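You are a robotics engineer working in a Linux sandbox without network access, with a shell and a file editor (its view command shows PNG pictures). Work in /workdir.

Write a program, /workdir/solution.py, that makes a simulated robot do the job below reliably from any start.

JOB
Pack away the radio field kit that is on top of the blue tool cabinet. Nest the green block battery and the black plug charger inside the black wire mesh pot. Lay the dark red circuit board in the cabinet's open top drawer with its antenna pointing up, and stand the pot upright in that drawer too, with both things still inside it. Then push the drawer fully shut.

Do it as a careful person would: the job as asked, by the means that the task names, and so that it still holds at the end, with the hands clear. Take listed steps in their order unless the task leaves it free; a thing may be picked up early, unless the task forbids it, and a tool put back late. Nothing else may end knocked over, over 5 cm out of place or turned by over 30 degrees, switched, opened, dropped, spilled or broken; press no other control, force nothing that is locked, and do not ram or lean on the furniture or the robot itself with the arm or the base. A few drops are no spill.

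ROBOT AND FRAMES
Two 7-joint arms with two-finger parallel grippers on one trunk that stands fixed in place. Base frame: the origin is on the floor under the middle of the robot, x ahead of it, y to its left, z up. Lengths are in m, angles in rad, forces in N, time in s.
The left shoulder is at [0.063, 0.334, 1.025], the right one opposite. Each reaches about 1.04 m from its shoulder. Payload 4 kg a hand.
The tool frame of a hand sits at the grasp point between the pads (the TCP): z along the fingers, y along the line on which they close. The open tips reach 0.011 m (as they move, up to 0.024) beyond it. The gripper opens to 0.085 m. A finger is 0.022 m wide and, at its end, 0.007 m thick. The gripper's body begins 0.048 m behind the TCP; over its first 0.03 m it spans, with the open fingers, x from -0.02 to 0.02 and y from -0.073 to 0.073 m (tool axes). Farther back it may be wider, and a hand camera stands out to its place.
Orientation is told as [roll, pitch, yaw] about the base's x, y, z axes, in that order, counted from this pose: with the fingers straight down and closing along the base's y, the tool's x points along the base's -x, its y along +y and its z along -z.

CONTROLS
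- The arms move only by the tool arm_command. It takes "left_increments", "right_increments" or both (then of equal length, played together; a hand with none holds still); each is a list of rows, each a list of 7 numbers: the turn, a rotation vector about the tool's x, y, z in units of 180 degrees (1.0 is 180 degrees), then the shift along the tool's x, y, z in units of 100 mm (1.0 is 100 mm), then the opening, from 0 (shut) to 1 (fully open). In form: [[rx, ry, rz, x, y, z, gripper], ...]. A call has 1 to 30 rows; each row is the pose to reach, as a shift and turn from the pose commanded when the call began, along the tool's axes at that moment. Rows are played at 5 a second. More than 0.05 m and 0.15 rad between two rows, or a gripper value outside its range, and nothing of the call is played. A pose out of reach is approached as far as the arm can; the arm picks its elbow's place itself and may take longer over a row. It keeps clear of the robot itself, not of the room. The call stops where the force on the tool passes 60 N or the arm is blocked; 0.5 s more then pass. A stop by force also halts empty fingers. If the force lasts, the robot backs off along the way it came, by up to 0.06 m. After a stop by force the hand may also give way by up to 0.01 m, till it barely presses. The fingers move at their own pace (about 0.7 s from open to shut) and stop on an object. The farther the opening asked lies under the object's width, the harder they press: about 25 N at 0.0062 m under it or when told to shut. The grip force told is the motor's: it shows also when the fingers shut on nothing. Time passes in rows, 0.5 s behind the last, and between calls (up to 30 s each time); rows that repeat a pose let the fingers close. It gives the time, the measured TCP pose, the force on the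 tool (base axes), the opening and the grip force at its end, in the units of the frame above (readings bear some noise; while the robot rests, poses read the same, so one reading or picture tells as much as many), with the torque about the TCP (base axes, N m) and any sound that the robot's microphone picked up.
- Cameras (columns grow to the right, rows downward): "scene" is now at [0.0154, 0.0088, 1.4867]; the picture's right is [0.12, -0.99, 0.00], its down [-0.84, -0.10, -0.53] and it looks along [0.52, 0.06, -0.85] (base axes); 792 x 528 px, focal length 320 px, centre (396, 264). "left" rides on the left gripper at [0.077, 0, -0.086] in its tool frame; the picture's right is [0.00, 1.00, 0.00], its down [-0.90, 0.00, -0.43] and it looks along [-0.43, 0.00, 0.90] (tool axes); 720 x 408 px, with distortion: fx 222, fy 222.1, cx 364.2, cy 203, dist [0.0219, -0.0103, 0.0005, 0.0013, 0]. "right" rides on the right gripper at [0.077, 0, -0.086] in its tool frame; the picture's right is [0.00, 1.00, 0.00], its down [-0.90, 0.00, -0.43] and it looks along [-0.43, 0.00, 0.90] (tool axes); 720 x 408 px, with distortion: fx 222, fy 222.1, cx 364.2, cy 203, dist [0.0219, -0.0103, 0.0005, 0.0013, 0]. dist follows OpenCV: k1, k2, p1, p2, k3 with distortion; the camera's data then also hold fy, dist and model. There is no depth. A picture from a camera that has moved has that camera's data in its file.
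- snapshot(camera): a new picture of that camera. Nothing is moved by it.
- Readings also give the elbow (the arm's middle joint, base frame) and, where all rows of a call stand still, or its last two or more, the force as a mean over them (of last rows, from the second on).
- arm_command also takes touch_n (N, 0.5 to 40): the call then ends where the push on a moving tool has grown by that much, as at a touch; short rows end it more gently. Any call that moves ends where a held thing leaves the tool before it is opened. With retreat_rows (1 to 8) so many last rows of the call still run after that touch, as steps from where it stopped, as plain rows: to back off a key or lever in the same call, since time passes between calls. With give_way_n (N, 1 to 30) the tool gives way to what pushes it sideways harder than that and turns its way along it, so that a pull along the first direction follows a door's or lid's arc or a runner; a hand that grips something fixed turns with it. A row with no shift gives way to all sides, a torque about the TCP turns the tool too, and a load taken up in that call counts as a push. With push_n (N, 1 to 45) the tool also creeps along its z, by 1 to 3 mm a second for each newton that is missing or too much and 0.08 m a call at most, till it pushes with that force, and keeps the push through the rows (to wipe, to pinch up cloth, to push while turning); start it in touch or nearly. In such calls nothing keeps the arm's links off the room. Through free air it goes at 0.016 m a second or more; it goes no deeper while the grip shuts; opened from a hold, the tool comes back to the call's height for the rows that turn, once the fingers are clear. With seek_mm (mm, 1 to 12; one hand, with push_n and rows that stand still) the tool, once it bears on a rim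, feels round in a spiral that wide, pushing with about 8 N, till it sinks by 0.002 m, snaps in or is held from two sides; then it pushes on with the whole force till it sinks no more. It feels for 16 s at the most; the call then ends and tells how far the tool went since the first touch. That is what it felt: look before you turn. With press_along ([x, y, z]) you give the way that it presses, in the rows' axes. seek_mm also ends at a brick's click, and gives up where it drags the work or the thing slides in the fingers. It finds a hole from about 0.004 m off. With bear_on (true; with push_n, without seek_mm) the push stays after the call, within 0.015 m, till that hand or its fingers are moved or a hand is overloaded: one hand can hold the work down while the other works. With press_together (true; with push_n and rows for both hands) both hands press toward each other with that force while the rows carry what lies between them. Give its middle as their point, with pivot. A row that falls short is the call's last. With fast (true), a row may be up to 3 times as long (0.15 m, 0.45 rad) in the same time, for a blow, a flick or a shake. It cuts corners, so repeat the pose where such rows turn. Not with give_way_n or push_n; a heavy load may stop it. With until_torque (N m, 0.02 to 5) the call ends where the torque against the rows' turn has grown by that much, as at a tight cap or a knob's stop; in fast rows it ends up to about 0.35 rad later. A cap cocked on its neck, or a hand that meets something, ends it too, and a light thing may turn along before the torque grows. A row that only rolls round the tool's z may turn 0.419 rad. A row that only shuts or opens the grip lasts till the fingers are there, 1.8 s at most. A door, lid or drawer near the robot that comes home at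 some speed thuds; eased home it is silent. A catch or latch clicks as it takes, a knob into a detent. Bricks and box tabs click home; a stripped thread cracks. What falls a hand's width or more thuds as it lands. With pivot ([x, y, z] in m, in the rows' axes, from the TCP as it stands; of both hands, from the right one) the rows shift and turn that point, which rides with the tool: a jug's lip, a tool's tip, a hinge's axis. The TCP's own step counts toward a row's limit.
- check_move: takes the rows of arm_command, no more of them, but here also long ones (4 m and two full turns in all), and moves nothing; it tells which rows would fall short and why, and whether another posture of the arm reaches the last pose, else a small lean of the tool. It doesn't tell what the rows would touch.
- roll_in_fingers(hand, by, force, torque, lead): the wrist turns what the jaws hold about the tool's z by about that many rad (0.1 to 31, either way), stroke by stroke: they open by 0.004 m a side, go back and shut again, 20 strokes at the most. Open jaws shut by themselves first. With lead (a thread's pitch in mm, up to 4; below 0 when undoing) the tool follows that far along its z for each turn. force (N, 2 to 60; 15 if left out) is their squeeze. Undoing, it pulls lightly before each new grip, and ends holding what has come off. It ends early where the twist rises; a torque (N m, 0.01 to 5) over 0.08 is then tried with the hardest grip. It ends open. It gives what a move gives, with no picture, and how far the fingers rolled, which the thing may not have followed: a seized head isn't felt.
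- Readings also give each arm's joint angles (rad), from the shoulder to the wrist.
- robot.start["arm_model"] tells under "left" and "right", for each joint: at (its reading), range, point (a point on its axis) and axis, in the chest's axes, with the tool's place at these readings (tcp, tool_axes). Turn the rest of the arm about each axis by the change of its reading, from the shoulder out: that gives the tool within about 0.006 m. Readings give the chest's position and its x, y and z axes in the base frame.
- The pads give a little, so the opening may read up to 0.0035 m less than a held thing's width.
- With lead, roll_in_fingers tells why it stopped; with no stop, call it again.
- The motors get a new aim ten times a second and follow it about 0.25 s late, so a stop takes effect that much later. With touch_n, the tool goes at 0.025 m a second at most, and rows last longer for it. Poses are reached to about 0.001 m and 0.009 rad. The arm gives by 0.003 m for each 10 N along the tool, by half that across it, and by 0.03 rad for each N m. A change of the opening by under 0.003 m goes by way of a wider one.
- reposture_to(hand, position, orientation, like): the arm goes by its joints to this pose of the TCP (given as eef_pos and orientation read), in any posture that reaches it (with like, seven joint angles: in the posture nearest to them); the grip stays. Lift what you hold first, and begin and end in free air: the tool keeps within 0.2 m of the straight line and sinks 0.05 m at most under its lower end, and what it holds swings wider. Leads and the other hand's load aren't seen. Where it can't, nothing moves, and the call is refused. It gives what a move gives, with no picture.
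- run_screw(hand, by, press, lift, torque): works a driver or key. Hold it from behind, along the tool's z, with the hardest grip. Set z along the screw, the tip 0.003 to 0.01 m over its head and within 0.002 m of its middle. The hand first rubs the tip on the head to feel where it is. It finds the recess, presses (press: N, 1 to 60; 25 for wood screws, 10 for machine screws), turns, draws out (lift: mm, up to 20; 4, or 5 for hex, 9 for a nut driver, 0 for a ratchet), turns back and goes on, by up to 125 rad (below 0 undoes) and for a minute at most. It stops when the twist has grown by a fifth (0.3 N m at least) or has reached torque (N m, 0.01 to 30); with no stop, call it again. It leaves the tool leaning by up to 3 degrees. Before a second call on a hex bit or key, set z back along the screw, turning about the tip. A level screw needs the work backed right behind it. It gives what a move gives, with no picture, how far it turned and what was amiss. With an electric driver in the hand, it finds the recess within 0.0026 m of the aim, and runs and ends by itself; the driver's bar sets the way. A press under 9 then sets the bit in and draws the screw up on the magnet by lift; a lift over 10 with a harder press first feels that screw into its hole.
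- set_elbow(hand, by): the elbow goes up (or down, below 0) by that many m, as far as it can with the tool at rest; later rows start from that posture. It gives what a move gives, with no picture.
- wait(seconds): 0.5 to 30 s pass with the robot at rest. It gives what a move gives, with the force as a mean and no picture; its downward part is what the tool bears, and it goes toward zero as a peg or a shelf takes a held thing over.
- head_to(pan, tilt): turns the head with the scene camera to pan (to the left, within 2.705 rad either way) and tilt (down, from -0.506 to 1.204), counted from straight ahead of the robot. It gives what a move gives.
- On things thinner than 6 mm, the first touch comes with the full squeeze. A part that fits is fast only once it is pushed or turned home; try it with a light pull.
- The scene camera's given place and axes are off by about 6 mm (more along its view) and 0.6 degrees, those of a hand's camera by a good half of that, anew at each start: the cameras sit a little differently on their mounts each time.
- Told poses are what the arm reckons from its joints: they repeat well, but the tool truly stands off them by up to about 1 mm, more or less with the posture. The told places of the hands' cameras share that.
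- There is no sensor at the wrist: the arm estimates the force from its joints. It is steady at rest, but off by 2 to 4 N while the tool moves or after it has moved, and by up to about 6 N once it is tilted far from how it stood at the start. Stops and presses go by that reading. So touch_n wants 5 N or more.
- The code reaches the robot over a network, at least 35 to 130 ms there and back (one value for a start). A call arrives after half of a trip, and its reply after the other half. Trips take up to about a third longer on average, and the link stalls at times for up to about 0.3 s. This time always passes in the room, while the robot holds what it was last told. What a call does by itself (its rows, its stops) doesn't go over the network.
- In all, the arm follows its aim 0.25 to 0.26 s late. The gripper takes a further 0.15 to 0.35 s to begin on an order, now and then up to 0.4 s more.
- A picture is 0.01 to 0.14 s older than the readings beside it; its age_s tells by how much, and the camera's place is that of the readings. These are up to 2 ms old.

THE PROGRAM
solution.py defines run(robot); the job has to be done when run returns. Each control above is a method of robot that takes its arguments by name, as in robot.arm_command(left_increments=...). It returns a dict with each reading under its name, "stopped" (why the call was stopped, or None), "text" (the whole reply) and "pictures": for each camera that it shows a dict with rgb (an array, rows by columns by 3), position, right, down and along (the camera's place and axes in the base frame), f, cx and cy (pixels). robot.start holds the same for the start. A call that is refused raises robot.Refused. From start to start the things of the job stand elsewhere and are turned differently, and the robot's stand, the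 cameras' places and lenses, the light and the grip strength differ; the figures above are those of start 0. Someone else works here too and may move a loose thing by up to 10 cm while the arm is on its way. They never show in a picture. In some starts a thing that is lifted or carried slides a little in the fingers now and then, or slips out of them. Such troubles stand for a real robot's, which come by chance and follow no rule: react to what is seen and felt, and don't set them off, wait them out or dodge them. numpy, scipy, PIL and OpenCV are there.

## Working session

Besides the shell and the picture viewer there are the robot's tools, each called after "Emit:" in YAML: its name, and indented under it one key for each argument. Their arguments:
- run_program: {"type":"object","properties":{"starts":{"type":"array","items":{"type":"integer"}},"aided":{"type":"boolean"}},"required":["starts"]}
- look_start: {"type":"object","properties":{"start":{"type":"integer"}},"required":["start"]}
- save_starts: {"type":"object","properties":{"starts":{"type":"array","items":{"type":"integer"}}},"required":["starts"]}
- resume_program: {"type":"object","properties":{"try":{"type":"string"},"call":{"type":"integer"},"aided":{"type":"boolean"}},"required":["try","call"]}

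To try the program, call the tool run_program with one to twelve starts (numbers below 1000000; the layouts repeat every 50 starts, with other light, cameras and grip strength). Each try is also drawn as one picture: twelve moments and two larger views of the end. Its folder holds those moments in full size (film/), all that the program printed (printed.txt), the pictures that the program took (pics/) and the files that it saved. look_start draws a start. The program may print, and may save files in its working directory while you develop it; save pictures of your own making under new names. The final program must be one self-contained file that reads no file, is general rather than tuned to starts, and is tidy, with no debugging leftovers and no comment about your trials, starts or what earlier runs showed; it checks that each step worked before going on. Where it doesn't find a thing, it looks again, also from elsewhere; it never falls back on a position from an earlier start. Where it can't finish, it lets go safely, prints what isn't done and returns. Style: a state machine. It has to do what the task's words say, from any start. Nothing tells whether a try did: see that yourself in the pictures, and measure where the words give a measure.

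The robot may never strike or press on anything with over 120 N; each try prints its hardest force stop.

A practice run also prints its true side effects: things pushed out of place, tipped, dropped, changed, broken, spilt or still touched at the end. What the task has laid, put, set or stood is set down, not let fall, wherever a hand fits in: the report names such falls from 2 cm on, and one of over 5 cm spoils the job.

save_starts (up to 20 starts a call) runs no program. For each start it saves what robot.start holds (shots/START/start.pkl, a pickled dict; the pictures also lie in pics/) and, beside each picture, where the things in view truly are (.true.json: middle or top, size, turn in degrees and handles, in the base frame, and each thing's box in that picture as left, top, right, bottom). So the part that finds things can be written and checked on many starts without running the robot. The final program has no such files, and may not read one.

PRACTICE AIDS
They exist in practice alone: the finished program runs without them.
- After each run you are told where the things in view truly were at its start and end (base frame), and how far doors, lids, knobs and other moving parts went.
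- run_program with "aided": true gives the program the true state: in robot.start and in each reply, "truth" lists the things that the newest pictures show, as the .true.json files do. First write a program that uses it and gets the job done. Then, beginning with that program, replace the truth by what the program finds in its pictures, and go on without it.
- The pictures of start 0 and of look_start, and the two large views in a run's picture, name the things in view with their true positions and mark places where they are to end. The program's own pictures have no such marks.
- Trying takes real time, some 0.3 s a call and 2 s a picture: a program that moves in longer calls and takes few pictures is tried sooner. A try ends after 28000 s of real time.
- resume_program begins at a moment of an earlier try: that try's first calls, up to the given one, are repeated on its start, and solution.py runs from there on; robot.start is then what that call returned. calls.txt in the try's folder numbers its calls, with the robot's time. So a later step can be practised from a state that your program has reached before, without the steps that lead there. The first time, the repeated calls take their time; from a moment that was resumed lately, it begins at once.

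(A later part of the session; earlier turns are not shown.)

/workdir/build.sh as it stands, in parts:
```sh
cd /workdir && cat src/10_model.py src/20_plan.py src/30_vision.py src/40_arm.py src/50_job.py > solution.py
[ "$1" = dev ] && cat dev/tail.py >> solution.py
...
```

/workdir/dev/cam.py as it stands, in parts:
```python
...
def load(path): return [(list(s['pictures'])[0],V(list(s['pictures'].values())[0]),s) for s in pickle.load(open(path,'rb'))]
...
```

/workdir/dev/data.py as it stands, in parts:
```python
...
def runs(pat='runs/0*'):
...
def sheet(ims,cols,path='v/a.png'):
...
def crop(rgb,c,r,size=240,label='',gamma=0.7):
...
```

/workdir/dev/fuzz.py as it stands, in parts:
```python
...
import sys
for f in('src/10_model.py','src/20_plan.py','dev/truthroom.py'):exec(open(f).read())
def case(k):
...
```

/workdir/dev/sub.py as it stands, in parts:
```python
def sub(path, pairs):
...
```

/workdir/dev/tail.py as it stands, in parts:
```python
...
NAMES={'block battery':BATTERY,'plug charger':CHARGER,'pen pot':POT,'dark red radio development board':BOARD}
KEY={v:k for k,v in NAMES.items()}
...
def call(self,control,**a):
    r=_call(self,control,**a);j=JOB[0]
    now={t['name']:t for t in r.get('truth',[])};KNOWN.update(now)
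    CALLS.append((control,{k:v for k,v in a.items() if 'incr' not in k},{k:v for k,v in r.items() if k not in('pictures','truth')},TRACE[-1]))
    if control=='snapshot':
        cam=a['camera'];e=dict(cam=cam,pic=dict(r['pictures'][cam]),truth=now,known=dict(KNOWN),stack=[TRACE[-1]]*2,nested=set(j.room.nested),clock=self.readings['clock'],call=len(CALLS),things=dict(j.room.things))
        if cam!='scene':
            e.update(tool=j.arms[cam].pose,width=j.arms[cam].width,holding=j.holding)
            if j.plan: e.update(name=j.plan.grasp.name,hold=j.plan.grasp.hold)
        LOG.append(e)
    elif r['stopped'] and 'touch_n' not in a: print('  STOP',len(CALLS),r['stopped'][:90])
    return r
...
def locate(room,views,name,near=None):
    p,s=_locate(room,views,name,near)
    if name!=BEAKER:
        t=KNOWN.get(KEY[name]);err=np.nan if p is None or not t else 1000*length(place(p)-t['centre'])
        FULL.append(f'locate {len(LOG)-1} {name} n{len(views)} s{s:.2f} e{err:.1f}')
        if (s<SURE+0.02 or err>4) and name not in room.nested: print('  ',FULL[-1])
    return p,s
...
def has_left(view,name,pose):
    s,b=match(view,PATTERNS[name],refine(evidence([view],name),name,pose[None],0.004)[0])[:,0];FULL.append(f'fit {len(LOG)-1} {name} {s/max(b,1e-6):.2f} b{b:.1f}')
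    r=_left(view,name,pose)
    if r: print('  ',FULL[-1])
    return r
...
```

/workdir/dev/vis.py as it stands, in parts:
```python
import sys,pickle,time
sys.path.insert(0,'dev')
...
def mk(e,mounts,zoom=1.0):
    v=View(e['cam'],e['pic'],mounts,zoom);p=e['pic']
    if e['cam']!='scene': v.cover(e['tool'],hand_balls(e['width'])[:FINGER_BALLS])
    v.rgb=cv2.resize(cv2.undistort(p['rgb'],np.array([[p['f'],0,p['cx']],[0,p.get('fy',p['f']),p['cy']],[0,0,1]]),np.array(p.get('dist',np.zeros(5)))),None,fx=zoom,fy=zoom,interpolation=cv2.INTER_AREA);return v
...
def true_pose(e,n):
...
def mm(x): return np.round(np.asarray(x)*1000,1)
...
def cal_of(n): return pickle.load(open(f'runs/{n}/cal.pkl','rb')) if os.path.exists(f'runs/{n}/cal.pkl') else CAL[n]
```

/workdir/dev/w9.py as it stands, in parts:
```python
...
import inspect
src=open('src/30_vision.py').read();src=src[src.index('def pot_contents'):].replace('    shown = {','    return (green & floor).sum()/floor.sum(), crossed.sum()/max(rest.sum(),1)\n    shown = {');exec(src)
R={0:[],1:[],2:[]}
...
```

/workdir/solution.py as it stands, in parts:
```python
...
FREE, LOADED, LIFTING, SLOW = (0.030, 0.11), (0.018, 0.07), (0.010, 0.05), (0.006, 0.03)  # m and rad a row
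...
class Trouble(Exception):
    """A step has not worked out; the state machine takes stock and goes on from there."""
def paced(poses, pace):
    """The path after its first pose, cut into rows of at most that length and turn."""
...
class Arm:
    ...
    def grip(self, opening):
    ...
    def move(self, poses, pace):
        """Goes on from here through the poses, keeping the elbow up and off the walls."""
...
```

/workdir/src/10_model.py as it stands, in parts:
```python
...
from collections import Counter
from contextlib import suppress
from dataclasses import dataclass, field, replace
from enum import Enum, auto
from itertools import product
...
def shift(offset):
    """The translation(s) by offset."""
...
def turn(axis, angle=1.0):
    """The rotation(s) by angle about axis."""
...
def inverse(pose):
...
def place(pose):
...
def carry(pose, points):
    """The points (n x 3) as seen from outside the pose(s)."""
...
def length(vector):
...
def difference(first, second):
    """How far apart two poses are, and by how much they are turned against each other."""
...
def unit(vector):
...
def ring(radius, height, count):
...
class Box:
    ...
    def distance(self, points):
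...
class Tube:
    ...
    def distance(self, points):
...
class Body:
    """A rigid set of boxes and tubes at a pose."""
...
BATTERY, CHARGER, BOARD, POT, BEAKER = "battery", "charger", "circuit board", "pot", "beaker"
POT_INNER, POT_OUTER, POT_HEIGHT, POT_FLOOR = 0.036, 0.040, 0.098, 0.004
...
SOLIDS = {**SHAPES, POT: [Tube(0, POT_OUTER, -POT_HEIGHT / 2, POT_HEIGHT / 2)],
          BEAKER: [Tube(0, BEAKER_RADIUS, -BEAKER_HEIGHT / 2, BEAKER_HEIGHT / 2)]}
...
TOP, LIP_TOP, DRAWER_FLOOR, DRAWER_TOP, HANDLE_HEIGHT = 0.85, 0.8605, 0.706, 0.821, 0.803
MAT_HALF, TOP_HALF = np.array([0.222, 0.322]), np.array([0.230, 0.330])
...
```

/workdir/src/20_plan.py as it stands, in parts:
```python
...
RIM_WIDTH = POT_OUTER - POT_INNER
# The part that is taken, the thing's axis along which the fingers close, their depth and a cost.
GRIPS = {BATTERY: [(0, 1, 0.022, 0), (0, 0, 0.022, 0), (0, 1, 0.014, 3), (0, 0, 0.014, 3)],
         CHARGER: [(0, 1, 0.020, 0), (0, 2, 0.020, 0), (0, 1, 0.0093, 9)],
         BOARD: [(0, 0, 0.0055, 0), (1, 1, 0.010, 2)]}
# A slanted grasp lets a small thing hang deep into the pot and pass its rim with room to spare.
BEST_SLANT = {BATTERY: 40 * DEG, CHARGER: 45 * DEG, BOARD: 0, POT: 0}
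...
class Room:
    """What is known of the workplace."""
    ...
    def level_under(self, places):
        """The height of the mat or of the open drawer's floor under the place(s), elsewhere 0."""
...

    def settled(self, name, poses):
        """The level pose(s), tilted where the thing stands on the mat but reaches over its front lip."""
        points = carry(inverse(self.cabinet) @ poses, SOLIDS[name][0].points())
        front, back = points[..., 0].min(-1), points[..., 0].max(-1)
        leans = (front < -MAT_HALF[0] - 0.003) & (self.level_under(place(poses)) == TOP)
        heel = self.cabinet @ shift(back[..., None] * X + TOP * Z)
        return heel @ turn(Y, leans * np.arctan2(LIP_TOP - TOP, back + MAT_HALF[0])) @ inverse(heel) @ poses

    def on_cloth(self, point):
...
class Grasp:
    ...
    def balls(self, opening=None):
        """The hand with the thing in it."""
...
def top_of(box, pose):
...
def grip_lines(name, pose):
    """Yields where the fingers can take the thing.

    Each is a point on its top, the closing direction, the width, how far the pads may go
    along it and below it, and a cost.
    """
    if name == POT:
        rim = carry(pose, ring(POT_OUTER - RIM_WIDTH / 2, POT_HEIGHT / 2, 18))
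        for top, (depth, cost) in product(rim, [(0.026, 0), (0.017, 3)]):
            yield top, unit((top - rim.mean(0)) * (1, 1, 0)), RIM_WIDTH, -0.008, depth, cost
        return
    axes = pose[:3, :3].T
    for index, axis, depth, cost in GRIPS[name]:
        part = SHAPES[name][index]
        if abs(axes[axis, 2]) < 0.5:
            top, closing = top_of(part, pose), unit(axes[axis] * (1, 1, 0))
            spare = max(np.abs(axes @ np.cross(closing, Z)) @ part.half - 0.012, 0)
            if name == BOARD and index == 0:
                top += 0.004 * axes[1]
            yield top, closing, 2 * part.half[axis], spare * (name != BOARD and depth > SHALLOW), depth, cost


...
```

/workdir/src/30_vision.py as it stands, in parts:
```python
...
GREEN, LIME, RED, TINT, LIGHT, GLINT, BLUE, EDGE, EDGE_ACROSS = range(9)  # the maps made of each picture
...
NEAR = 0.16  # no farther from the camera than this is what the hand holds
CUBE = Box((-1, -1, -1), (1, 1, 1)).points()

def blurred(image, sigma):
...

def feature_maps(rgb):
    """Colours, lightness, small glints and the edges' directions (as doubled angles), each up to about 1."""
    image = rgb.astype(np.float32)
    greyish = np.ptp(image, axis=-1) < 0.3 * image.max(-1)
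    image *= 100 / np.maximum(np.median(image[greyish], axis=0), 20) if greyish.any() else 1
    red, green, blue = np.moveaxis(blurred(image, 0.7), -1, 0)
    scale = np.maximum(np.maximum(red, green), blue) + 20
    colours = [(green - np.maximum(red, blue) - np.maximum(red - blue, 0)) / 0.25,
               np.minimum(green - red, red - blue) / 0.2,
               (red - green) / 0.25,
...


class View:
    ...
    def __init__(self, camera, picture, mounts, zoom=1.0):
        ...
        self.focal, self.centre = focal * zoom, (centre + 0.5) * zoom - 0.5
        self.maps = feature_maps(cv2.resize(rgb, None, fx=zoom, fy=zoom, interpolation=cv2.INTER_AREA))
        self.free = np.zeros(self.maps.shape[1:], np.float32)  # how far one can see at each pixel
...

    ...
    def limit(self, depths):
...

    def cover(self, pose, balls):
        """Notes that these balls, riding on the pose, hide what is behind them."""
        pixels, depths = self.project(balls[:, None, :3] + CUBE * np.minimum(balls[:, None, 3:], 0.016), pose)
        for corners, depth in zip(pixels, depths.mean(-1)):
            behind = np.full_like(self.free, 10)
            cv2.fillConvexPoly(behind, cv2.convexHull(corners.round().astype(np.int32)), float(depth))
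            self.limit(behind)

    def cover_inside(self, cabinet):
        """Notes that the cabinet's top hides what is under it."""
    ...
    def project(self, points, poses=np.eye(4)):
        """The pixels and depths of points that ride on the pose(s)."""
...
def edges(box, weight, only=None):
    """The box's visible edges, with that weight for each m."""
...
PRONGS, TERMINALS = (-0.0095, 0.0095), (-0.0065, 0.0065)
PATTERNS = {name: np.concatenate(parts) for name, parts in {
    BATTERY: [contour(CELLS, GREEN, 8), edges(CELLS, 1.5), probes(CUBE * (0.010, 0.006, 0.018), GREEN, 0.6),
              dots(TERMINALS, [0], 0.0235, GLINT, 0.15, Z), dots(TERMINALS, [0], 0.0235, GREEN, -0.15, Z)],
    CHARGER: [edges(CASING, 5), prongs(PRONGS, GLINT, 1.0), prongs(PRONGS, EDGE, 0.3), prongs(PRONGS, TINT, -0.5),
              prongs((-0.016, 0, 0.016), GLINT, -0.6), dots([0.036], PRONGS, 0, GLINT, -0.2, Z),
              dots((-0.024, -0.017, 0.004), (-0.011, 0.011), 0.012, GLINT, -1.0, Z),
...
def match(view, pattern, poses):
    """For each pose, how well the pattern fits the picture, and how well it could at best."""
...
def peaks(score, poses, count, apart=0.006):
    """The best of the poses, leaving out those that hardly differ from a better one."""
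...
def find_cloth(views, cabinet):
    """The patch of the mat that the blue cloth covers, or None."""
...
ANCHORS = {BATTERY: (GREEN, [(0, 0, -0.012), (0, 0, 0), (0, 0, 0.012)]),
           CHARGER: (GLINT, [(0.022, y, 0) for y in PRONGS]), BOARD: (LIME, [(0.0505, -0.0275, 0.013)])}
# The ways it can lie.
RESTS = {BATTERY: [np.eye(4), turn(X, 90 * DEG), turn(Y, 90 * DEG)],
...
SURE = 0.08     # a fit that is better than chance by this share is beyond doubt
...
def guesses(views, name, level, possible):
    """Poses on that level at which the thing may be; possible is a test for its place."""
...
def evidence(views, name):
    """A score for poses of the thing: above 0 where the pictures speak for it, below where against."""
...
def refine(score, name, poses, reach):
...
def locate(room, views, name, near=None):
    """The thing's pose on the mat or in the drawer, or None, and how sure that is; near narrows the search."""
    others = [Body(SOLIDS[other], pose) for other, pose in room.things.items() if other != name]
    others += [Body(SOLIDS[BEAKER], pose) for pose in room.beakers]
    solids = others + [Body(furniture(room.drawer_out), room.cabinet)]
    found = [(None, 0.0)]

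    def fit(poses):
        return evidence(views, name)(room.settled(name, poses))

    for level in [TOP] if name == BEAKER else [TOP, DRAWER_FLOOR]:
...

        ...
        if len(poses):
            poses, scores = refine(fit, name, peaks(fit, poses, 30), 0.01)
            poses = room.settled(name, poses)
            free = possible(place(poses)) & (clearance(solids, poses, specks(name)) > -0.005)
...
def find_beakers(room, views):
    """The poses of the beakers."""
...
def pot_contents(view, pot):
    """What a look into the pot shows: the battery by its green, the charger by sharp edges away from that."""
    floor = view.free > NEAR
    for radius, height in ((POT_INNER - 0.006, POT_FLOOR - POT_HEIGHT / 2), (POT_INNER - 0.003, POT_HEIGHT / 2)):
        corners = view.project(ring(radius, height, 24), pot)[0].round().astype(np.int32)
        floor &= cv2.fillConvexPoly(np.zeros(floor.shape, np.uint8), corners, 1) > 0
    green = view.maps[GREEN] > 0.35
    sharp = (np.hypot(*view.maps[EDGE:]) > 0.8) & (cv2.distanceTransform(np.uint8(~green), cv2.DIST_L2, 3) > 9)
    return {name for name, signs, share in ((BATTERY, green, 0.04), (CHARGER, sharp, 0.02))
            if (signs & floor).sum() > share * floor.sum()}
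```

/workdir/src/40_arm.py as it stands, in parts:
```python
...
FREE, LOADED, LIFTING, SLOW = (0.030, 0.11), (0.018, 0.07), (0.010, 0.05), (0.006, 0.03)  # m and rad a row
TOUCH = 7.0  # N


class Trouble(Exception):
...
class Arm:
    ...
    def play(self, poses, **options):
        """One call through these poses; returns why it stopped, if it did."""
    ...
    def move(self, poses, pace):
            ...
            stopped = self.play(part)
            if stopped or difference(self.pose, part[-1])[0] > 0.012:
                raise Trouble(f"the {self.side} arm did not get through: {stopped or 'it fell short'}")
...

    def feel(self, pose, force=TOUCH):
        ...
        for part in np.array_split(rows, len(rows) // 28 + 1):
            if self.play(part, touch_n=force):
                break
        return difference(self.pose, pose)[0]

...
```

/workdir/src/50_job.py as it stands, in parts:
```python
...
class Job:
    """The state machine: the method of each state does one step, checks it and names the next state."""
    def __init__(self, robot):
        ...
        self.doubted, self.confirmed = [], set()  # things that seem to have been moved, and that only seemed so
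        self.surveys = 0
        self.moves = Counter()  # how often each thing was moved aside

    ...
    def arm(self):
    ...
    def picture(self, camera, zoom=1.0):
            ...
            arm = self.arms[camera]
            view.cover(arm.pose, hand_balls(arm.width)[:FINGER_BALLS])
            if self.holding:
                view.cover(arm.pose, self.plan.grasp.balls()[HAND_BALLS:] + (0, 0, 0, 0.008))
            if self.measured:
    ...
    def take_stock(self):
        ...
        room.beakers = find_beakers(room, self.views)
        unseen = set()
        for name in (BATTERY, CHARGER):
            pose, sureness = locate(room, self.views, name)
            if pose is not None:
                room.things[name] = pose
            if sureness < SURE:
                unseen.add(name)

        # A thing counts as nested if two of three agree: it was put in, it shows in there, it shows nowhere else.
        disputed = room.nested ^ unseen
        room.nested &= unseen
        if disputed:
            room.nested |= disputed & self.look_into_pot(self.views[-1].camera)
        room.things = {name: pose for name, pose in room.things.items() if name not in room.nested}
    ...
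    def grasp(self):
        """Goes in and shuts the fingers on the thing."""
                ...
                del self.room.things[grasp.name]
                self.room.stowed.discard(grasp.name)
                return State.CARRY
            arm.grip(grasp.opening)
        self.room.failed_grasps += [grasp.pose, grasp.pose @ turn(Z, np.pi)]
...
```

```bash
cd /workdir && cp -r src dev/src_026 && python3 - <<'E'
exec(open('dev/sub.py').read())
sub('src/10_model.py',[('from contextlib import suppress\n','from contextlib import suppress\nfrom copy import copy\n')])
sub('src/20_plan.py',[
('''    def settled(self, name, poses):
        """The level pose(s), tilted where the thing stands on the mat but reaches over its front lip."""
        points = carry(inverse(self.cabinet) @ poses, SOLIDS[name][0].points())
        front, back = points[..., 0].min(-1), points[..., 0].max(-1)
        leans = (front < -MAT_HALF[0] - 0.003) & (self.level_under(place(poses)) == TOP)
        heel = self.cabinet @ shift(back[..., None] * X + TOP * Z)
        return heel @ turn(Y, leans * np.arctan2(LIP_TOP - TOP, back + MAT_HALF[0])) @ inverse(heel) @ poses
''','''    def settled(self, pots):
        """The pot's upright pose(s), tilted where it stands on the mat but reaches over the front lip."""
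        back = place(inverse(self.cabinet) @ pots)[..., 0] + POT_OUTER
        span = back + MAT_HALF[0]
        leans = (span < 2 * POT_OUTER - 0.003) & (self.level_under(place(pots)) == TOP)
        heel = self.cabinet @ shift(back[..., None] * X + TOP * Z)
        return heel @ turn(Y, leans * np.arctan2(LIP_TOP - TOP, span)) @ inverse(heel) @ pots
'''),
('''# The part that is taken, the thing's axis along which the fingers close, their depth and a cost.
GRIPS = {BATTERY: [(0, 1, 0.022, 0), (0, 0, 0.022, 0), (0, 1, 0.014, 3), (0, 0, 0.014, 3)],
         CHARGER: [(0, 1, 0.020, 0), (0, 2, 0.020, 0), (0, 1, 0.0093, 9)],
         BOARD: [(0, 0, 0.0055, 0), (1, 1, 0.010, 2)]}
''','''# The part that is taken, the thing's axis along which the fingers close, their depth, their y on it and a cost.
GRIPS = {BATTERY: [(0, 1, 0.022, 0, 0), (0, 0, 0.022, 0, 0), (0, 1, 0.014, 0, 3), (0, 0, 0.014, 0, 3)],
         CHARGER: [(0, 1, 0.020, 0, 0), (0, 2, 0.020, 0, 0), (0, 1, 0.0093, 0, 9)],
         BOARD: [(0, 0, 0.0055, 0.004, 0), (1, 1, 0.010, 0, 2), (0, 0, 0.0055, 0.024, 3), (0, 0, 0.0055, 0.044, 5)]}
'''),
('''    for index, axis, depth, cost in GRIPS[name]:''','''    for index, axis, depth, aside, cost in GRIPS[name]:'''),
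('''            top, closing = top_of(part, pose), unit(axes[axis] * (1, 1, 0))''','''            top, closing = top_of(part, pose) + aside * axes[1], unit(axes[axis] * (1, 1, 0))'''),
('''            if name == BOARD and index == 0:
                top += 0.004 * axes[1]
''',''),
])
sub('src/30_vision.py',[
('''def feature_maps(rgb):
    """Colours, lightness, small glints and the edges' directions (as doubled angles), each up to about 1."""
    image = rgb.astype(np.float32)
    greyish = np.ptp(image, axis=-1) < 0.3 * image.max(-1)
    image *= 100 / np.maximum(np.median(image[greyish], axis=0), 20) if greyish.any() else 1
''','''def balanced(rgb):
    """The picture without its colour cast, and with its greys at about 100."""
    logs = np.log(cv2.resize(rgb, None, fx=0.25, fy=0.25, interpolation=cv2.INTER_AREA).reshape(-1, 3) + 3.0)
    tints = logs - logs.mean(-1, keepdims=True)
    colourful = np.ptp(tints - USUAL_TINT, axis=-1)
    grey = colourful <= max(0.4, colourful.min())
    return np.float32(rgb * 100.0 / np.maximum(np.exp(np.median(tints[grey], axis=0) + np.median(logs[grey])) - 3, 15))


def feature_maps(image):
    """Colours, lightness, small glints and the edges' directions (as doubled angles), each up to about 1."""
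'''),
('''CUBE = Box(''','''USUAL_TINT = (0.08, 0.02, -0.10)  # of grey things in warm indoor light, as logarithms
CUBE = Box('''),
('''feature_maps(cv2.resize(rgb, None, fx=zoom, fy=zoom, interpolation=cv2.INTER_AREA))''','''feature_maps(balanced(cv2.resize(rgb, None, fx=zoom, fy=zoom, interpolation=cv2.INTER_AREA)))'''),
('''    def cover(self, pose, balls):
        """Notes that these balls, riding on the pose, hide what is behind them."""
        pixels, depths = self.project(balls[:, None, :3] + CUBE * np.minimum(balls[:, None, 3:], 0.016), pose)
        for corners, depth in zip(pixels, depths.mean(-1)):
            behind = np.full_like(self.free, 10)
            cv2.fillConvexPoly(behind, cv2.convexHull(corners.round().astype(np.int32)), float(depth))
            self.limit(behind)
''','''    def cover(self, pose, solids):
        """Notes that these solids, given by their corners and riding on the pose, hide what is behind them."""
        for corners in solids:
            pixels, depths = self.project(corners, pose)
            if depths.min() > 0.005:
                behind = np.full_like(self.free, 10)
                cv2.fillConvexPoly(behind, cv2.convexHull(pixels.round().astype(np.int32)), float(depths.mean()))
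                self.limit(behind)

    def cover_balls(self, pose, balls):
        self.cover(pose, balls[:, None, :3] + CUBE * np.minimum(balls[:, None, 3:], 0.016))

    def past(self, things):
        """This view without what those things hide in it."""
        view = copy(self)
        for name, pose in things.items():
            view.cover(pose, [part.points() for part in SOLIDS[name]])
        return view
'''),
('''    others = [Body(SOLIDS[other], pose) for other, pose in room.things.items() if other != name]
''','''    things = {other: pose for other, pose in room.things.items() if other != name}
    views = [view.past(things) for view in views]
    others = [Body(SOLIDS[other], pose) for other, pose in things.items()]
'''),
('''    found = [(None, 0.0)]

    def fit(poses):
        return evidence(views, name)(room.settled(name, poses))
''','''    settled = room.settled if name == POT else np.asarray
    found = [(None, 0.0)]

    def fit(poses):
        return evidence(views, name)(settled(poses))
'''),
('poses = room.settled(name, poses)','poses = settled(poses)'),
('''    """What a look into the pot shows: the battery by its green, the charger by sharp edges away from that."""
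    floor = view.free > NEAR
    for radius, height in ((POT_INNER - 0.006, POT_FLOOR - POT_HEIGHT / 2), (POT_INNER - 0.003, POT_HEIGHT / 2)):
        corners = view.project(ring(radius, height, 24), pot)[0].round().astype(np.int32)
        floor &= cv2.fillConvexPoly(np.zeros(floor.shape, np.uint8), corners, 1) > 0
    green = view.maps[GREEN] > 0.35
    sharp = (np.hypot(*view.maps[EDGE:]) > 0.8) & (cv2.distanceTransform(np.uint8(~green), cv2.DIST_L2, 3) > 9)
    return {name for name, signs, share in ((BATTERY, green, 0.04), (CHARGER, sharp, 0.02))
            if (signs & floor).sum() > share * floor.sum()}
''','''    """What a look into the pot shows: the battery by its green, the charger by its shiny prongs or sharp edges."""
    def disc(radius, height):
        corners = view.project(ring(radius, height, 24), pot)[0].round().astype(np.int32)
        return cv2.fillConvexPoly(np.zeros(view.free.shape, np.uint8), corners, 1) > 0

    mouth = disc(POT_INNER - 0.003, POT_HEIGHT / 2) & (view.free > NEAR)
    floor = disc(POT_INNER - 0.006, POT_FLOOR - POT_HEIGHT / 2) & mouth
    green = view.maps[GREEN] > 0.35
    rest = cv2.distanceTransform(np.uint8(~green), cv2.DIST_L2, 3) > 9
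    shiny = blurred(view.maps[LIGHT] * (view.maps[TINT] < 0.3), 0.7) > 0.6
    sharp = np.hypot(*view.maps[EDGE:]) > 0.8
    shown = {BATTERY: (green & floor).sum() > 0.04 * floor.sum(),
             CHARGER: (shiny & rest & mouth).any() or (sharp & rest & floor).sum() > 0.05 * floor.sum()}
    return {name for name in shown if shown[name]}
''')])
sub('src/40_arm.py',[
('''            if self.play(part, touch_n=force):
''','''            if self.play(part, touch_n=force) or difference(self.pose, part[-1])[0] > FALLS_SHORT:
'''),
('difference(self.pose, part[-1])[0] > 0.012:','difference(self.pose, part[-1])[0] > FALLS_SHORT:'),
('TOUCH = 7.0  # N\n','TOUCH = 7.0          # N\nFALLS_SHORT = 0.012  # m\n')])
sub('src/50_job.py',[
('view.cover(arm.pose, hand_balls','view.cover_balls(arm.pose, hand_balls'),
('view.cover(arm.pose, self.plan','view.cover_balls(arm.pose, self.plan'),
('''        self.surveys = 0
''','''        self.put_in = set()  # things that have been in the pot since they were last grasped
        self.surveys = 0
'''),
('''        disputed = room.nested ^ unseen
        room.nested &= unseen
''','''        self.put_in |= room.nested
        room.nested, disputed = self.put_in & unseen, self.put_in ^ unseen
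'''),
('''                self.room.stowed.discard(grasp.name)
''','''                self.room.stowed.discard(grasp.name)
                self.put_in.discard(grasp.name)
''')])
E
sed -i 's/v.cover(e/getattr(v,"cover_balls",v.cover)(e/; s#open(f.src/{f}.py.)#open(f"{os.environ.get(\x27SRC\x27,\x27src\x27)}/{f}.py")#; s/^import sys,pickle,time/import sys,pickle,time,os/' dev/vis.py && head -8 dev/vis.py && cat > dev/reg.py <<'E'
# reg.py OUT [pattern]: locate on all logged surveys and inspects (SRC=dir to choose sources)
exec(open('dev/vis.py').read())
cv2.setNumThreads(1);R=[]
for n,L in runs(sys.argv[2] if len(sys.argv)>2 else 'runs/0[12]*'):
    if n<'015' or '019'<=n<'025': continue
    cab,M=cal_of(n)
    def view(e):
        v=mk(e,M);v.cover_inside(cab);return v
    def err(p,e,name): 
        t=e['known'].get(KEY[name]);return 1e3 if p is None or not t else float(1000*length(place(p)-t['centre']))
    i=1;cloth=None;beakers=[]
    while i<min(len(L),45):
        e=L[i]
        if e['stack'][0]=='survey':
            k=4 if i==1 else 6
            if any(x['stack'][0]!='survey' for x in L[i:i+k]) or i+k>len(L): i+=1;continue
            vs=[view(x) for x in L[i:i+k]];e=L[i+k-1]
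            if i==1: cloth=find_cloth(vs,cab)
            room=Room(cab,0.2,cloth=cloth)
            for name in (BOARD,POT,BEAKER,BATTERY,CHARGER):
                if name==BEAKER:
                    beakers=room.beakers=find_beakers(room,vs)
                    B=place(cab)+[(-.026,.2,.898),(.114,.2,.898)]
                    R.append((n,i,'survey',name,len(beakers),max([1000*length(B-place(b)).min() for b in beakers],default=0),False));continue
                p,s=locate(room,vs,name)
                if p is not None: room.things[name]=p
                t=e['known'];inpot=name in(BATTERY,CHARGER) and KEY[name] in t and length((np.array(t[KEY[name]]['centre'])-t[KEY[POT]]['centre'])[:2])<0.04
                R.append((n,i,'survey',name,float(s),err(p,e,name),bool(inpot or name in e['nested'])))
            i+=k;continue
        if e['stack'][0] in('inspect','look_again') and e['things']:
            v=view(e);name=min(e['things'],key=lambda k:length(v.project(place(e['things'][k])[None])[0][0]-v.centre))
            room=Room(cab,0.2,things=dict(e['things']),cloth=cloth,beakers=beakers)
            p,s=locate(room,[v],name,near=place(e['things'][name]));R.append((n,i,'close',name,float(s),err(p,e,name),False))
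        i+=1
    pickle.dump(R,open(sys.argv[1],'wb'))
E
cat > dev/regcmp.py <<'E'
import pickle,sys,numpy as np
for f in sys.argv[1:]:
    R=pickle.load(open(f,'rb'));print('==',f,len(R))
    for kind in ('survey','close'):
        for name in ('battery','charger','circuit board','pot'):
            r=[x for x in R if x[2]==kind and x[3]==name and not x[6]]
            s=np.array([x[4] for x in r]);e=np.array([x[5] for x in r])
            print(kind,name[:7],len(r),'s',np.percentile(s,[0,5,50]).round(2),'e',np.percentile(e,[50,95]).round(1),[(x[0][:3]+'_'+x[0][9:],x[1],round(x[4],2),round(x[5])) for x in r if x[4]<0.08 or x[5]>5][:7])
    print('nested false',[(x[0][:3]+'_'+x[0][9:],x[1],x[3],round(x[4],2)) for x in R if x[6] and x[4]>0],sum(x[6] for x in R))
    print('beakers',[(x[0][:3]+'_'+x[0][9:],x[1],x[4],round(x[5])) for x in R if x[3]=='beaker' and (x[4]!=2 or x[5]>5)])
E
export OMP_NUM_THREADS=1 OPENBLAS_NUM_THREADS=1; (SRC=dev/src_024 python3 dev/reg.py dev/reg_old.pkl > dev/reg_old.txt 2>&1 &); python3 dev/reg.py dev/reg_new.pkl; cat dev/reg_old.txt; python3 dev/regcmp.py dev/reg_old.pkl dev/reg_new.pkl
```

```text
import sys,pickle,time,os
sys.path.insert(0,'dev')
for f in ('10_model','20_plan','30_vision'): exec(compile(open(f"{os.environ.get('SRC','src')}/{f}.py").read(),f,'exec'))
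import data
from data import runs,crop,KEY
def mk(e,mounts,zoom=1.0):
    v=View(e['cam'],e['pic'],mounts,zoom);p=e['pic']
    if e['cam']!='scene': getattr(v,"cover_balls",v.cover)(e['tool'],hand_balls(e['width'])[:FINGER_BALLS])
Still running in the background as job /tmp/bash_jobs.1000/79693dc6b808 (pid 8210).
```

```bash
cd /workdir && tail -n +9 /tmp/bash_jobs.1000/79693dc6b808/stdout; cat /tmp/bash_jobs.1000/79693dc6b808/stderr
```

```text
== dev/reg_old.pkl 838
survey battery 64 s [0.05 0.17 0.25] e [1.3 2.5] [('018_1031', 7, 0.27, 6), ('025_1032', 1, 0.05, 2)]
survey charger 74 s [0.09 0.17 0.31] e [1.4 2.5] []
survey circuit 108 s [0.06 0.12 0.2 ] e [1.3 3.5] [('018_1021', 1, 0.06, 1), ('026_1035', 15, 0.08, 6)]
survey pot 108 s [0.   0.05 0.32] e [ 1.  10.7] [('017_1008', 15, 0.0, 1000), ('017_1008', 21, 0.0, 1000), ('017_1008', 27, 0.0, 1000), ('017_1008', 33, 0.0, 1000), ('017_1008', 39, 0.0, 1000), ('025_1039', 29, 0.04, 11), ('026_1033', 26, 0.16, 10)]
close battery 89 s [0.09 0.1  0.27] e [1.8 3.8] []
close charger 73 s [-0.02  0.01  0.33] e [ 1.6 89.2] [('025_1032', 13, 0.0, 1000), ('025_1032', 14, 0.0, 1000), ('026_1033', 33, 0.0, 89), ('026_1033', 34, 0.01, 206), ('026_1033', 35, -0.02, 89)]
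close circuit 74 s [0.22 0.25 0.3 ] e [1.3 3.1] [('026_1035', 21, 0.22, 6)]
close pot 62 s [-0.    0.1   0.27] e [1.5 9.3] [('025_1039', 35, 0.0, 9), ('025_1039', 36, 0.1, 9), ('025_1039', 38, 0.01, 9), ('025_1039', 39, 0.12, 10), ('025_1039', 40, -0.0, 10), ('025_1039', 41, 0.1, 9)]
nested false [('017_1004', 26, 'charger', 0.01), ('017_1008', 15, 'charger', 0.02), ('017_1008', 33, 'charger', 0.03), ('018_1018', 37, 'charger', 0.0), ('026_1033', 43, 'charger', 0.04), ('026_1035', 23, 'charger', 0.0), ('026_1038', 32, 'charger', 0.04)] 78
beakers [('016_530', 1, 2, 5), ('018_1021', 1, 2, 8), ('018_1021', 17, 2, 6), ('018_1026', 1, 2, 5), ('018_1031', 1, 2, 6)]
== dev/reg_new.pkl 870
survey battery 65 s [0.17 0.18 0.25] e [1.4 2.7] [('018_1031', 7, 0.26, 7)]
survey charger 75 s [-0.02  0.18  0.32] e [1.5 2.5] [('025_2012', 1, -0.02, 327)]
survey circuit 113 s [0.06 0.12 0.2 ] e [1.3 3.4] [('018_1021', 1, 0.06, 1), ('026_1035', 15, 0.09, 6)]
survey pot 113 s [0.   0.15 0.33] e [1. 3.] [('017_1008', 15, 0.0, 1000), ('017_1008', 21, 0.0, 1000), ('017_1008', 27, 0.0, 1000), ('017_1008', 33, 0.0, 1000), ('017_1008', 39, 0.0, 1000)]
close battery 90 s [0.08 0.1  0.27] e [1.7 3.7] []
close charger 74 s [-0.04  0.19  0.33] e [1.4 4. ] [('026_1033', 33, 0.07, 88), ('026_1033', 34, 0.0, 153), ('026_1033', 35, -0.04, 82)]
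close circuit 78 s [0.22 0.23 0.3 ] e [1.4 3.1] [('026_1035', 21, 0.23, 6)]
close pot 63 s [0.12 0.14 0.27] e [1.4 2.9] []
nested false [('017_1008', 15, 'charger', 0.05), ('017_1008', 33, 'charger', 0.05), ('025_1039', 29, 'charger', 0.01), ('025_2009', 31, 'charger', 0.05), ('026_1033', 15, 'charger', 0.08), ('026_1033', 26, 'charger', 0.05), ('026_1033', 36, 'charger', 0.0), ('026_1037', 23, 'charger', 0.14), ('026_1037', 43, 'charger', 0.07), ('026_2022', 18, 'charger', 0.03), ('026_2022', 26, 'charger', 0.11)] 86
beakers [('016_530', 1, 2, 5), ('018_1008', 1, 2, 5), ('018_1016', 1, 2, 5), ('018_1021', 1, 2, 8), ('018_1021', 17, 2, 6), ('018_1026', 1, 2, 5), ('018_1031', 1, 2, 6)]
```

```bash
cd /workdir && python3 dev/regcmp.py dev/reg_old.pkl | tail -2 | cut -c1-500; cat > dev/w17.py <<'E'
# w17.py RUN:i ... : survey locate of the charger, crops of the found place in each view
exec(open('dev/vis.py').read())
ims=[]
for a in sys.argv[1:]:
    n,i=a.split(':');i=int(i);L=pickle.load(open(f'runs/{n}/log.pkl','rb'));cab,M=cal_of(n);k=4 if i==1 else 6
    vs=[mk(x,M) for x in L[i:i+k]];[v.cover_inside(cab) for v in vs]
    room=Room(cab,0.2)
    for name in (BOARD,POT): room.things[name]=locate(room,vs,name)[0]
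    room.beakers=find_beakers(room,vs)
    p,s=locate(room,vs,BATTERY)
    if p is not None: room.things[BATTERY]=p
    p,s=locate(room,vs,CHARGER)
    print(a,round(s,2),mm(place(p)-place(cab)),'things',{k[:4]:mm(place(x)-place(cab)) for k,x in room.things.items()},[mm(place(b)-place(cab)) for b in room.beakers])
    if i==1:
        p=true_pose(L[i+k-1],CHARGER);print(mm(place(p)-place(cab)));p=refine(evidence(vs,CHARGER),CHARGER,p[None],0.004)[0][0]
    for v in vs:
        m=match(v.past(room.things),PATTERNS[CHARGER],p[None])[:,0];px=v.project(place(p)[None])[0][0]
        ims.append(crop(v.rgb,px,40,200,f'{m[0]:.2f}/{m[1]:.2f}'))
    ims+=[0*ims[0]]*(6-k)
data.sheet(ims,6)
E
python3 dev/w17.py 025_start2012:1 026_start1037:23 026_start2022:26 026_start1033:15 025_start2009:31
```

```text
nested false [('017_1004', 26, 'charger', 0.01), ('017_1008', 15, 'charger', 0.02), ('017_1008', 33, 'charger', 0.03), ('018_1018', 37, 'charger', 0.0), ('026_1033', 43, 'charger', 0.04), ('026_1035', 23, 'charger', 0.0), ('026_1038', 32, 'charger', 0.04), ('026_2022', 26, 'charger', 0.06), ('026_2022', 34, 'charger', 0.09)] 86
beakers [('016_530', 1, 2, 5), ('018_1021', 1, 2, 8), ('018_1021', 17, 2, 6), ('018_1026', 1, 2, 5), ('018_1031', 1, 2, 6)]
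025_start2012:1 -0.02 [-258.1  265.3  718. ] things {'circ': array([-138. , -184.8,  858. ]), 'pot': array([-133.6,  -20.2,  899. ]), 'batt': array([-39.3, 130.6, 874. ])} [array([114.5, 196.9, 898. ]), array([-25.5, 197.5, 898. ])]
[ 34.9 290.7 862. ]
026_start1037:23 0.14 [-209.   -20.7  868. ] things {'circ': array([-216. , -147.2,  858. ]), 'pot': array([-170.9,   16.1,  899. ])} [array([-26.7, 196.6, 898. ]), array([112. , 196.8, 898. ])]
026_start2022:26 0.11 [-208.1  -48.2  868. ] things {'circ': array([-195.1, -159.2,  858. ]), 'pot': array([-162.8,  -24.1,  899. ])} [array([113.5, 197. , 898. ]), array([-27. , 198.2, 898. ])]
026_start1033:15 0.08 [-201.8 -163.3  862. ] things {'circ': array([-168.5,  -96.8,  858. ]), 'pot': array([-137.4,   56.6,  899. ])} [array([113.5, 197.7, 898. ]), array([-27.6, 197.9, 898. ])]
025_start2009:31 0.05 [-293.6  268.   724. ] things {'circ': array([-327.4, -206.4,  714. ]), 'pot': array([-290.1,  211.7,  755. ])} [array([117., 196., 898.]), array([-24.8, 197.3, 898. ])]
```

View /workdir/v/a.png

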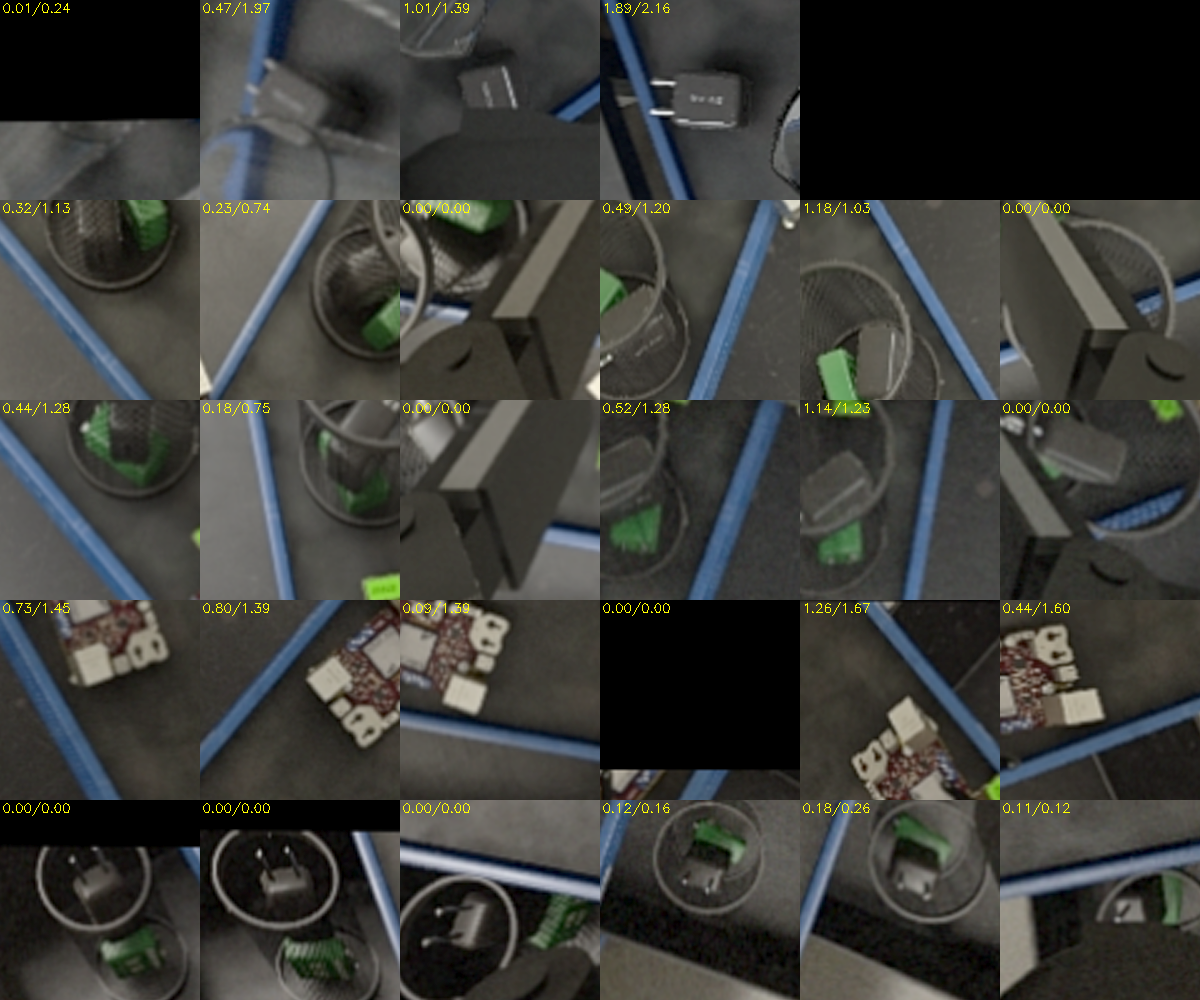

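```bash
cd /workdir && cat > dev/w18.py <<'E'
# rank of the true charger among the coarse candidates
exec(open('dev/vis.py').read())
cv2.setNumThreads(1)
out=[]
for n,L in runs('runs/0[12]*'):
    if n<'014' or '019'<=n<'025' or n>'026': continue
    cab,M=cal_of(n)
    if L[1]['stack'][0]!='survey' and n>'015': continue
    E=[x for x in L[1:5] if x['cam']!='scene'];vs=[mk(x,M) for x in E];[v.cover_inside(cab) for v in vs]
    room=Room(cab,0.2);e=E[-1]
    for name in (BOARD,POT,BATTERY): room.things[name]=true_pose(e,name)
    vs=[v.past(room.things) for v in vs];T=true_pose(e,CHARGER)
    others=[Body(SOLIDS[k],p) for k,p in room.things.items()]+[Body(SOLIDS[BEAKER],shift(place(cab)+b)) for b in [(-.026,.2,.898),(.114,.2,.898)]]
    def possible(places):
        feet = places * (1, 1, 0) + (TOP + 0.008) * Z
        return np.all([room.level_under(places) == TOP] + [body.distance(feet) > 0.008 for body in others], axis=0)
    row=[]
    for xs in ((0.022,),(0.017,0.027)):
        ANCHORS[CHARGER]=(GLINT,[(x,y,0) for x in xs for y in PRONGS]);t0=time.time()
        g=guesses(vs,CHARGER,TOP,possible);pk=peaks(evidence(vs,CHARGER),g,150)
        d,a=difference(pk,T);ok=(d<0.009)&(a<0.35);row+=[int(ok.argmax()) if ok.any() else 999]
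    out.append((row,n));
    if max(row)>3: print(n,row,len(g),round(time.time()-t0,1),flush=True)
print(len(out))
E
OMP_NUM_THREADS=1 timeout 570 python3 dev/w18.py
```

```text
025_start2012 [35, 0] 72949 2.0
58
```

```bash
cd /workdir && python3 - <<'E'
exec(open('dev/sub.py').read())
sub('src/30_vision.py',[
('''           CHARGER: (GLINT, [(0.022, y, 0) for y in PRONGS]), BOARD: (LIME, [(0.0505, -0.0275, 0.013)])}
''','''           CHARGER: (GLINT, [(x, y, 0) for x in (0.017, 0.027) for y in PRONGS]),
           BOARD: (LIME, [(0.0505, -0.0275, 0.013)])}
''')])
sub('src/50_job.py',[
('''        unseen = set()
        for name in (BATTERY, CHARGER):
            pose, sureness = locate(room, self.views, name)
            if pose is not None:
                room.things[name] = pose
            if sureness < SURE:
                unseen.add(name)

        # A thing counts as nested if two of three agree: it was put in, it shows in there, it shows nowhere else.
        self.put_in |= room.nested
        room.nested, disputed = self.put_in & unseen, self.put_in ^ unseen
        if disputed:
''','''        outside = {}
        for name in (BATTERY, CHARGER):
            pose, outside[name] = locate(room, self.views, name)
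            if pose is not None:
                room.things[name] = pose

        # A thing counts as nested if two of three agree: it was put in, it shows in there, it shows nowhere else.
        self.put_in |= room.nested
        room.nested = {name for name in self.put_in if outside[name] < SURE}
        disputed = (self.put_in | {name for name in outside if outside[name] < 2 * SURE}) - room.nested
        if disputed:
''')])
E
cat > dev/drop.py <<'E'

import os
_carry=Job.carry;DROPPED=set()
rnd=lambda:int.from_bytes(os.urandom(2))/65536
def carry_(self):
    name=self.plan.grasp.name
    if name in DROP and name not in DROPPED:
        DROPPED.add(name)
        lift,*onward=self.plan.legs
        self.arm.move(lift,LIFTING);way=paced(np.concatenate(onward),(0.003,0.02))
        x=place(inverse(self.room.cabinet)@way@self.plan.grasp.hold)
        k=max(int(rnd()*len(way)),1)
        if name in (BOARD,POT) and self.plan.goal is drawer_places: k=max(np.argmax(x[:,0]<-0.18-0.04*rnd()),1)
        self.arm.move(way[:k+1],LOADED)
        print('  TEST drop',name,np.round(x[k],3));self.arm.grip(self.arm.width+0.025);self.holding=False
        raise Trouble('test drop')
    return _carry(self)
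Job.carry=carry_
_stock=Job.take_stock
def stock_(self):
    if DROPPED: print('  ',*[f"{NAMES[k][:3]} {np.round(1000*(t['centre']-place(self.room.cabinet))).astype(int)} {t['tilt']}" for k,t in KNOWN.items() if k in NAMES])
    return _stock(self)
Job.take_stock=stock_
MOST_TROUBLES=8
E
sed -i "s/if (s<SURE+0.02 or err>4) and name not in room.nested/if (s<SURE or err>5) and name not in room.nested/; s/r\['stopped'\]\[:90\]/r['stopped'][:0]/; s/    if r: print('  ',FULL\[-1\])/    pass/" dev/tail.py
sh build.sh dev; cat dev/drop.py >> solution.py; echo "DROP=ORDER" >> solution.py
```

```text
(no output)
```

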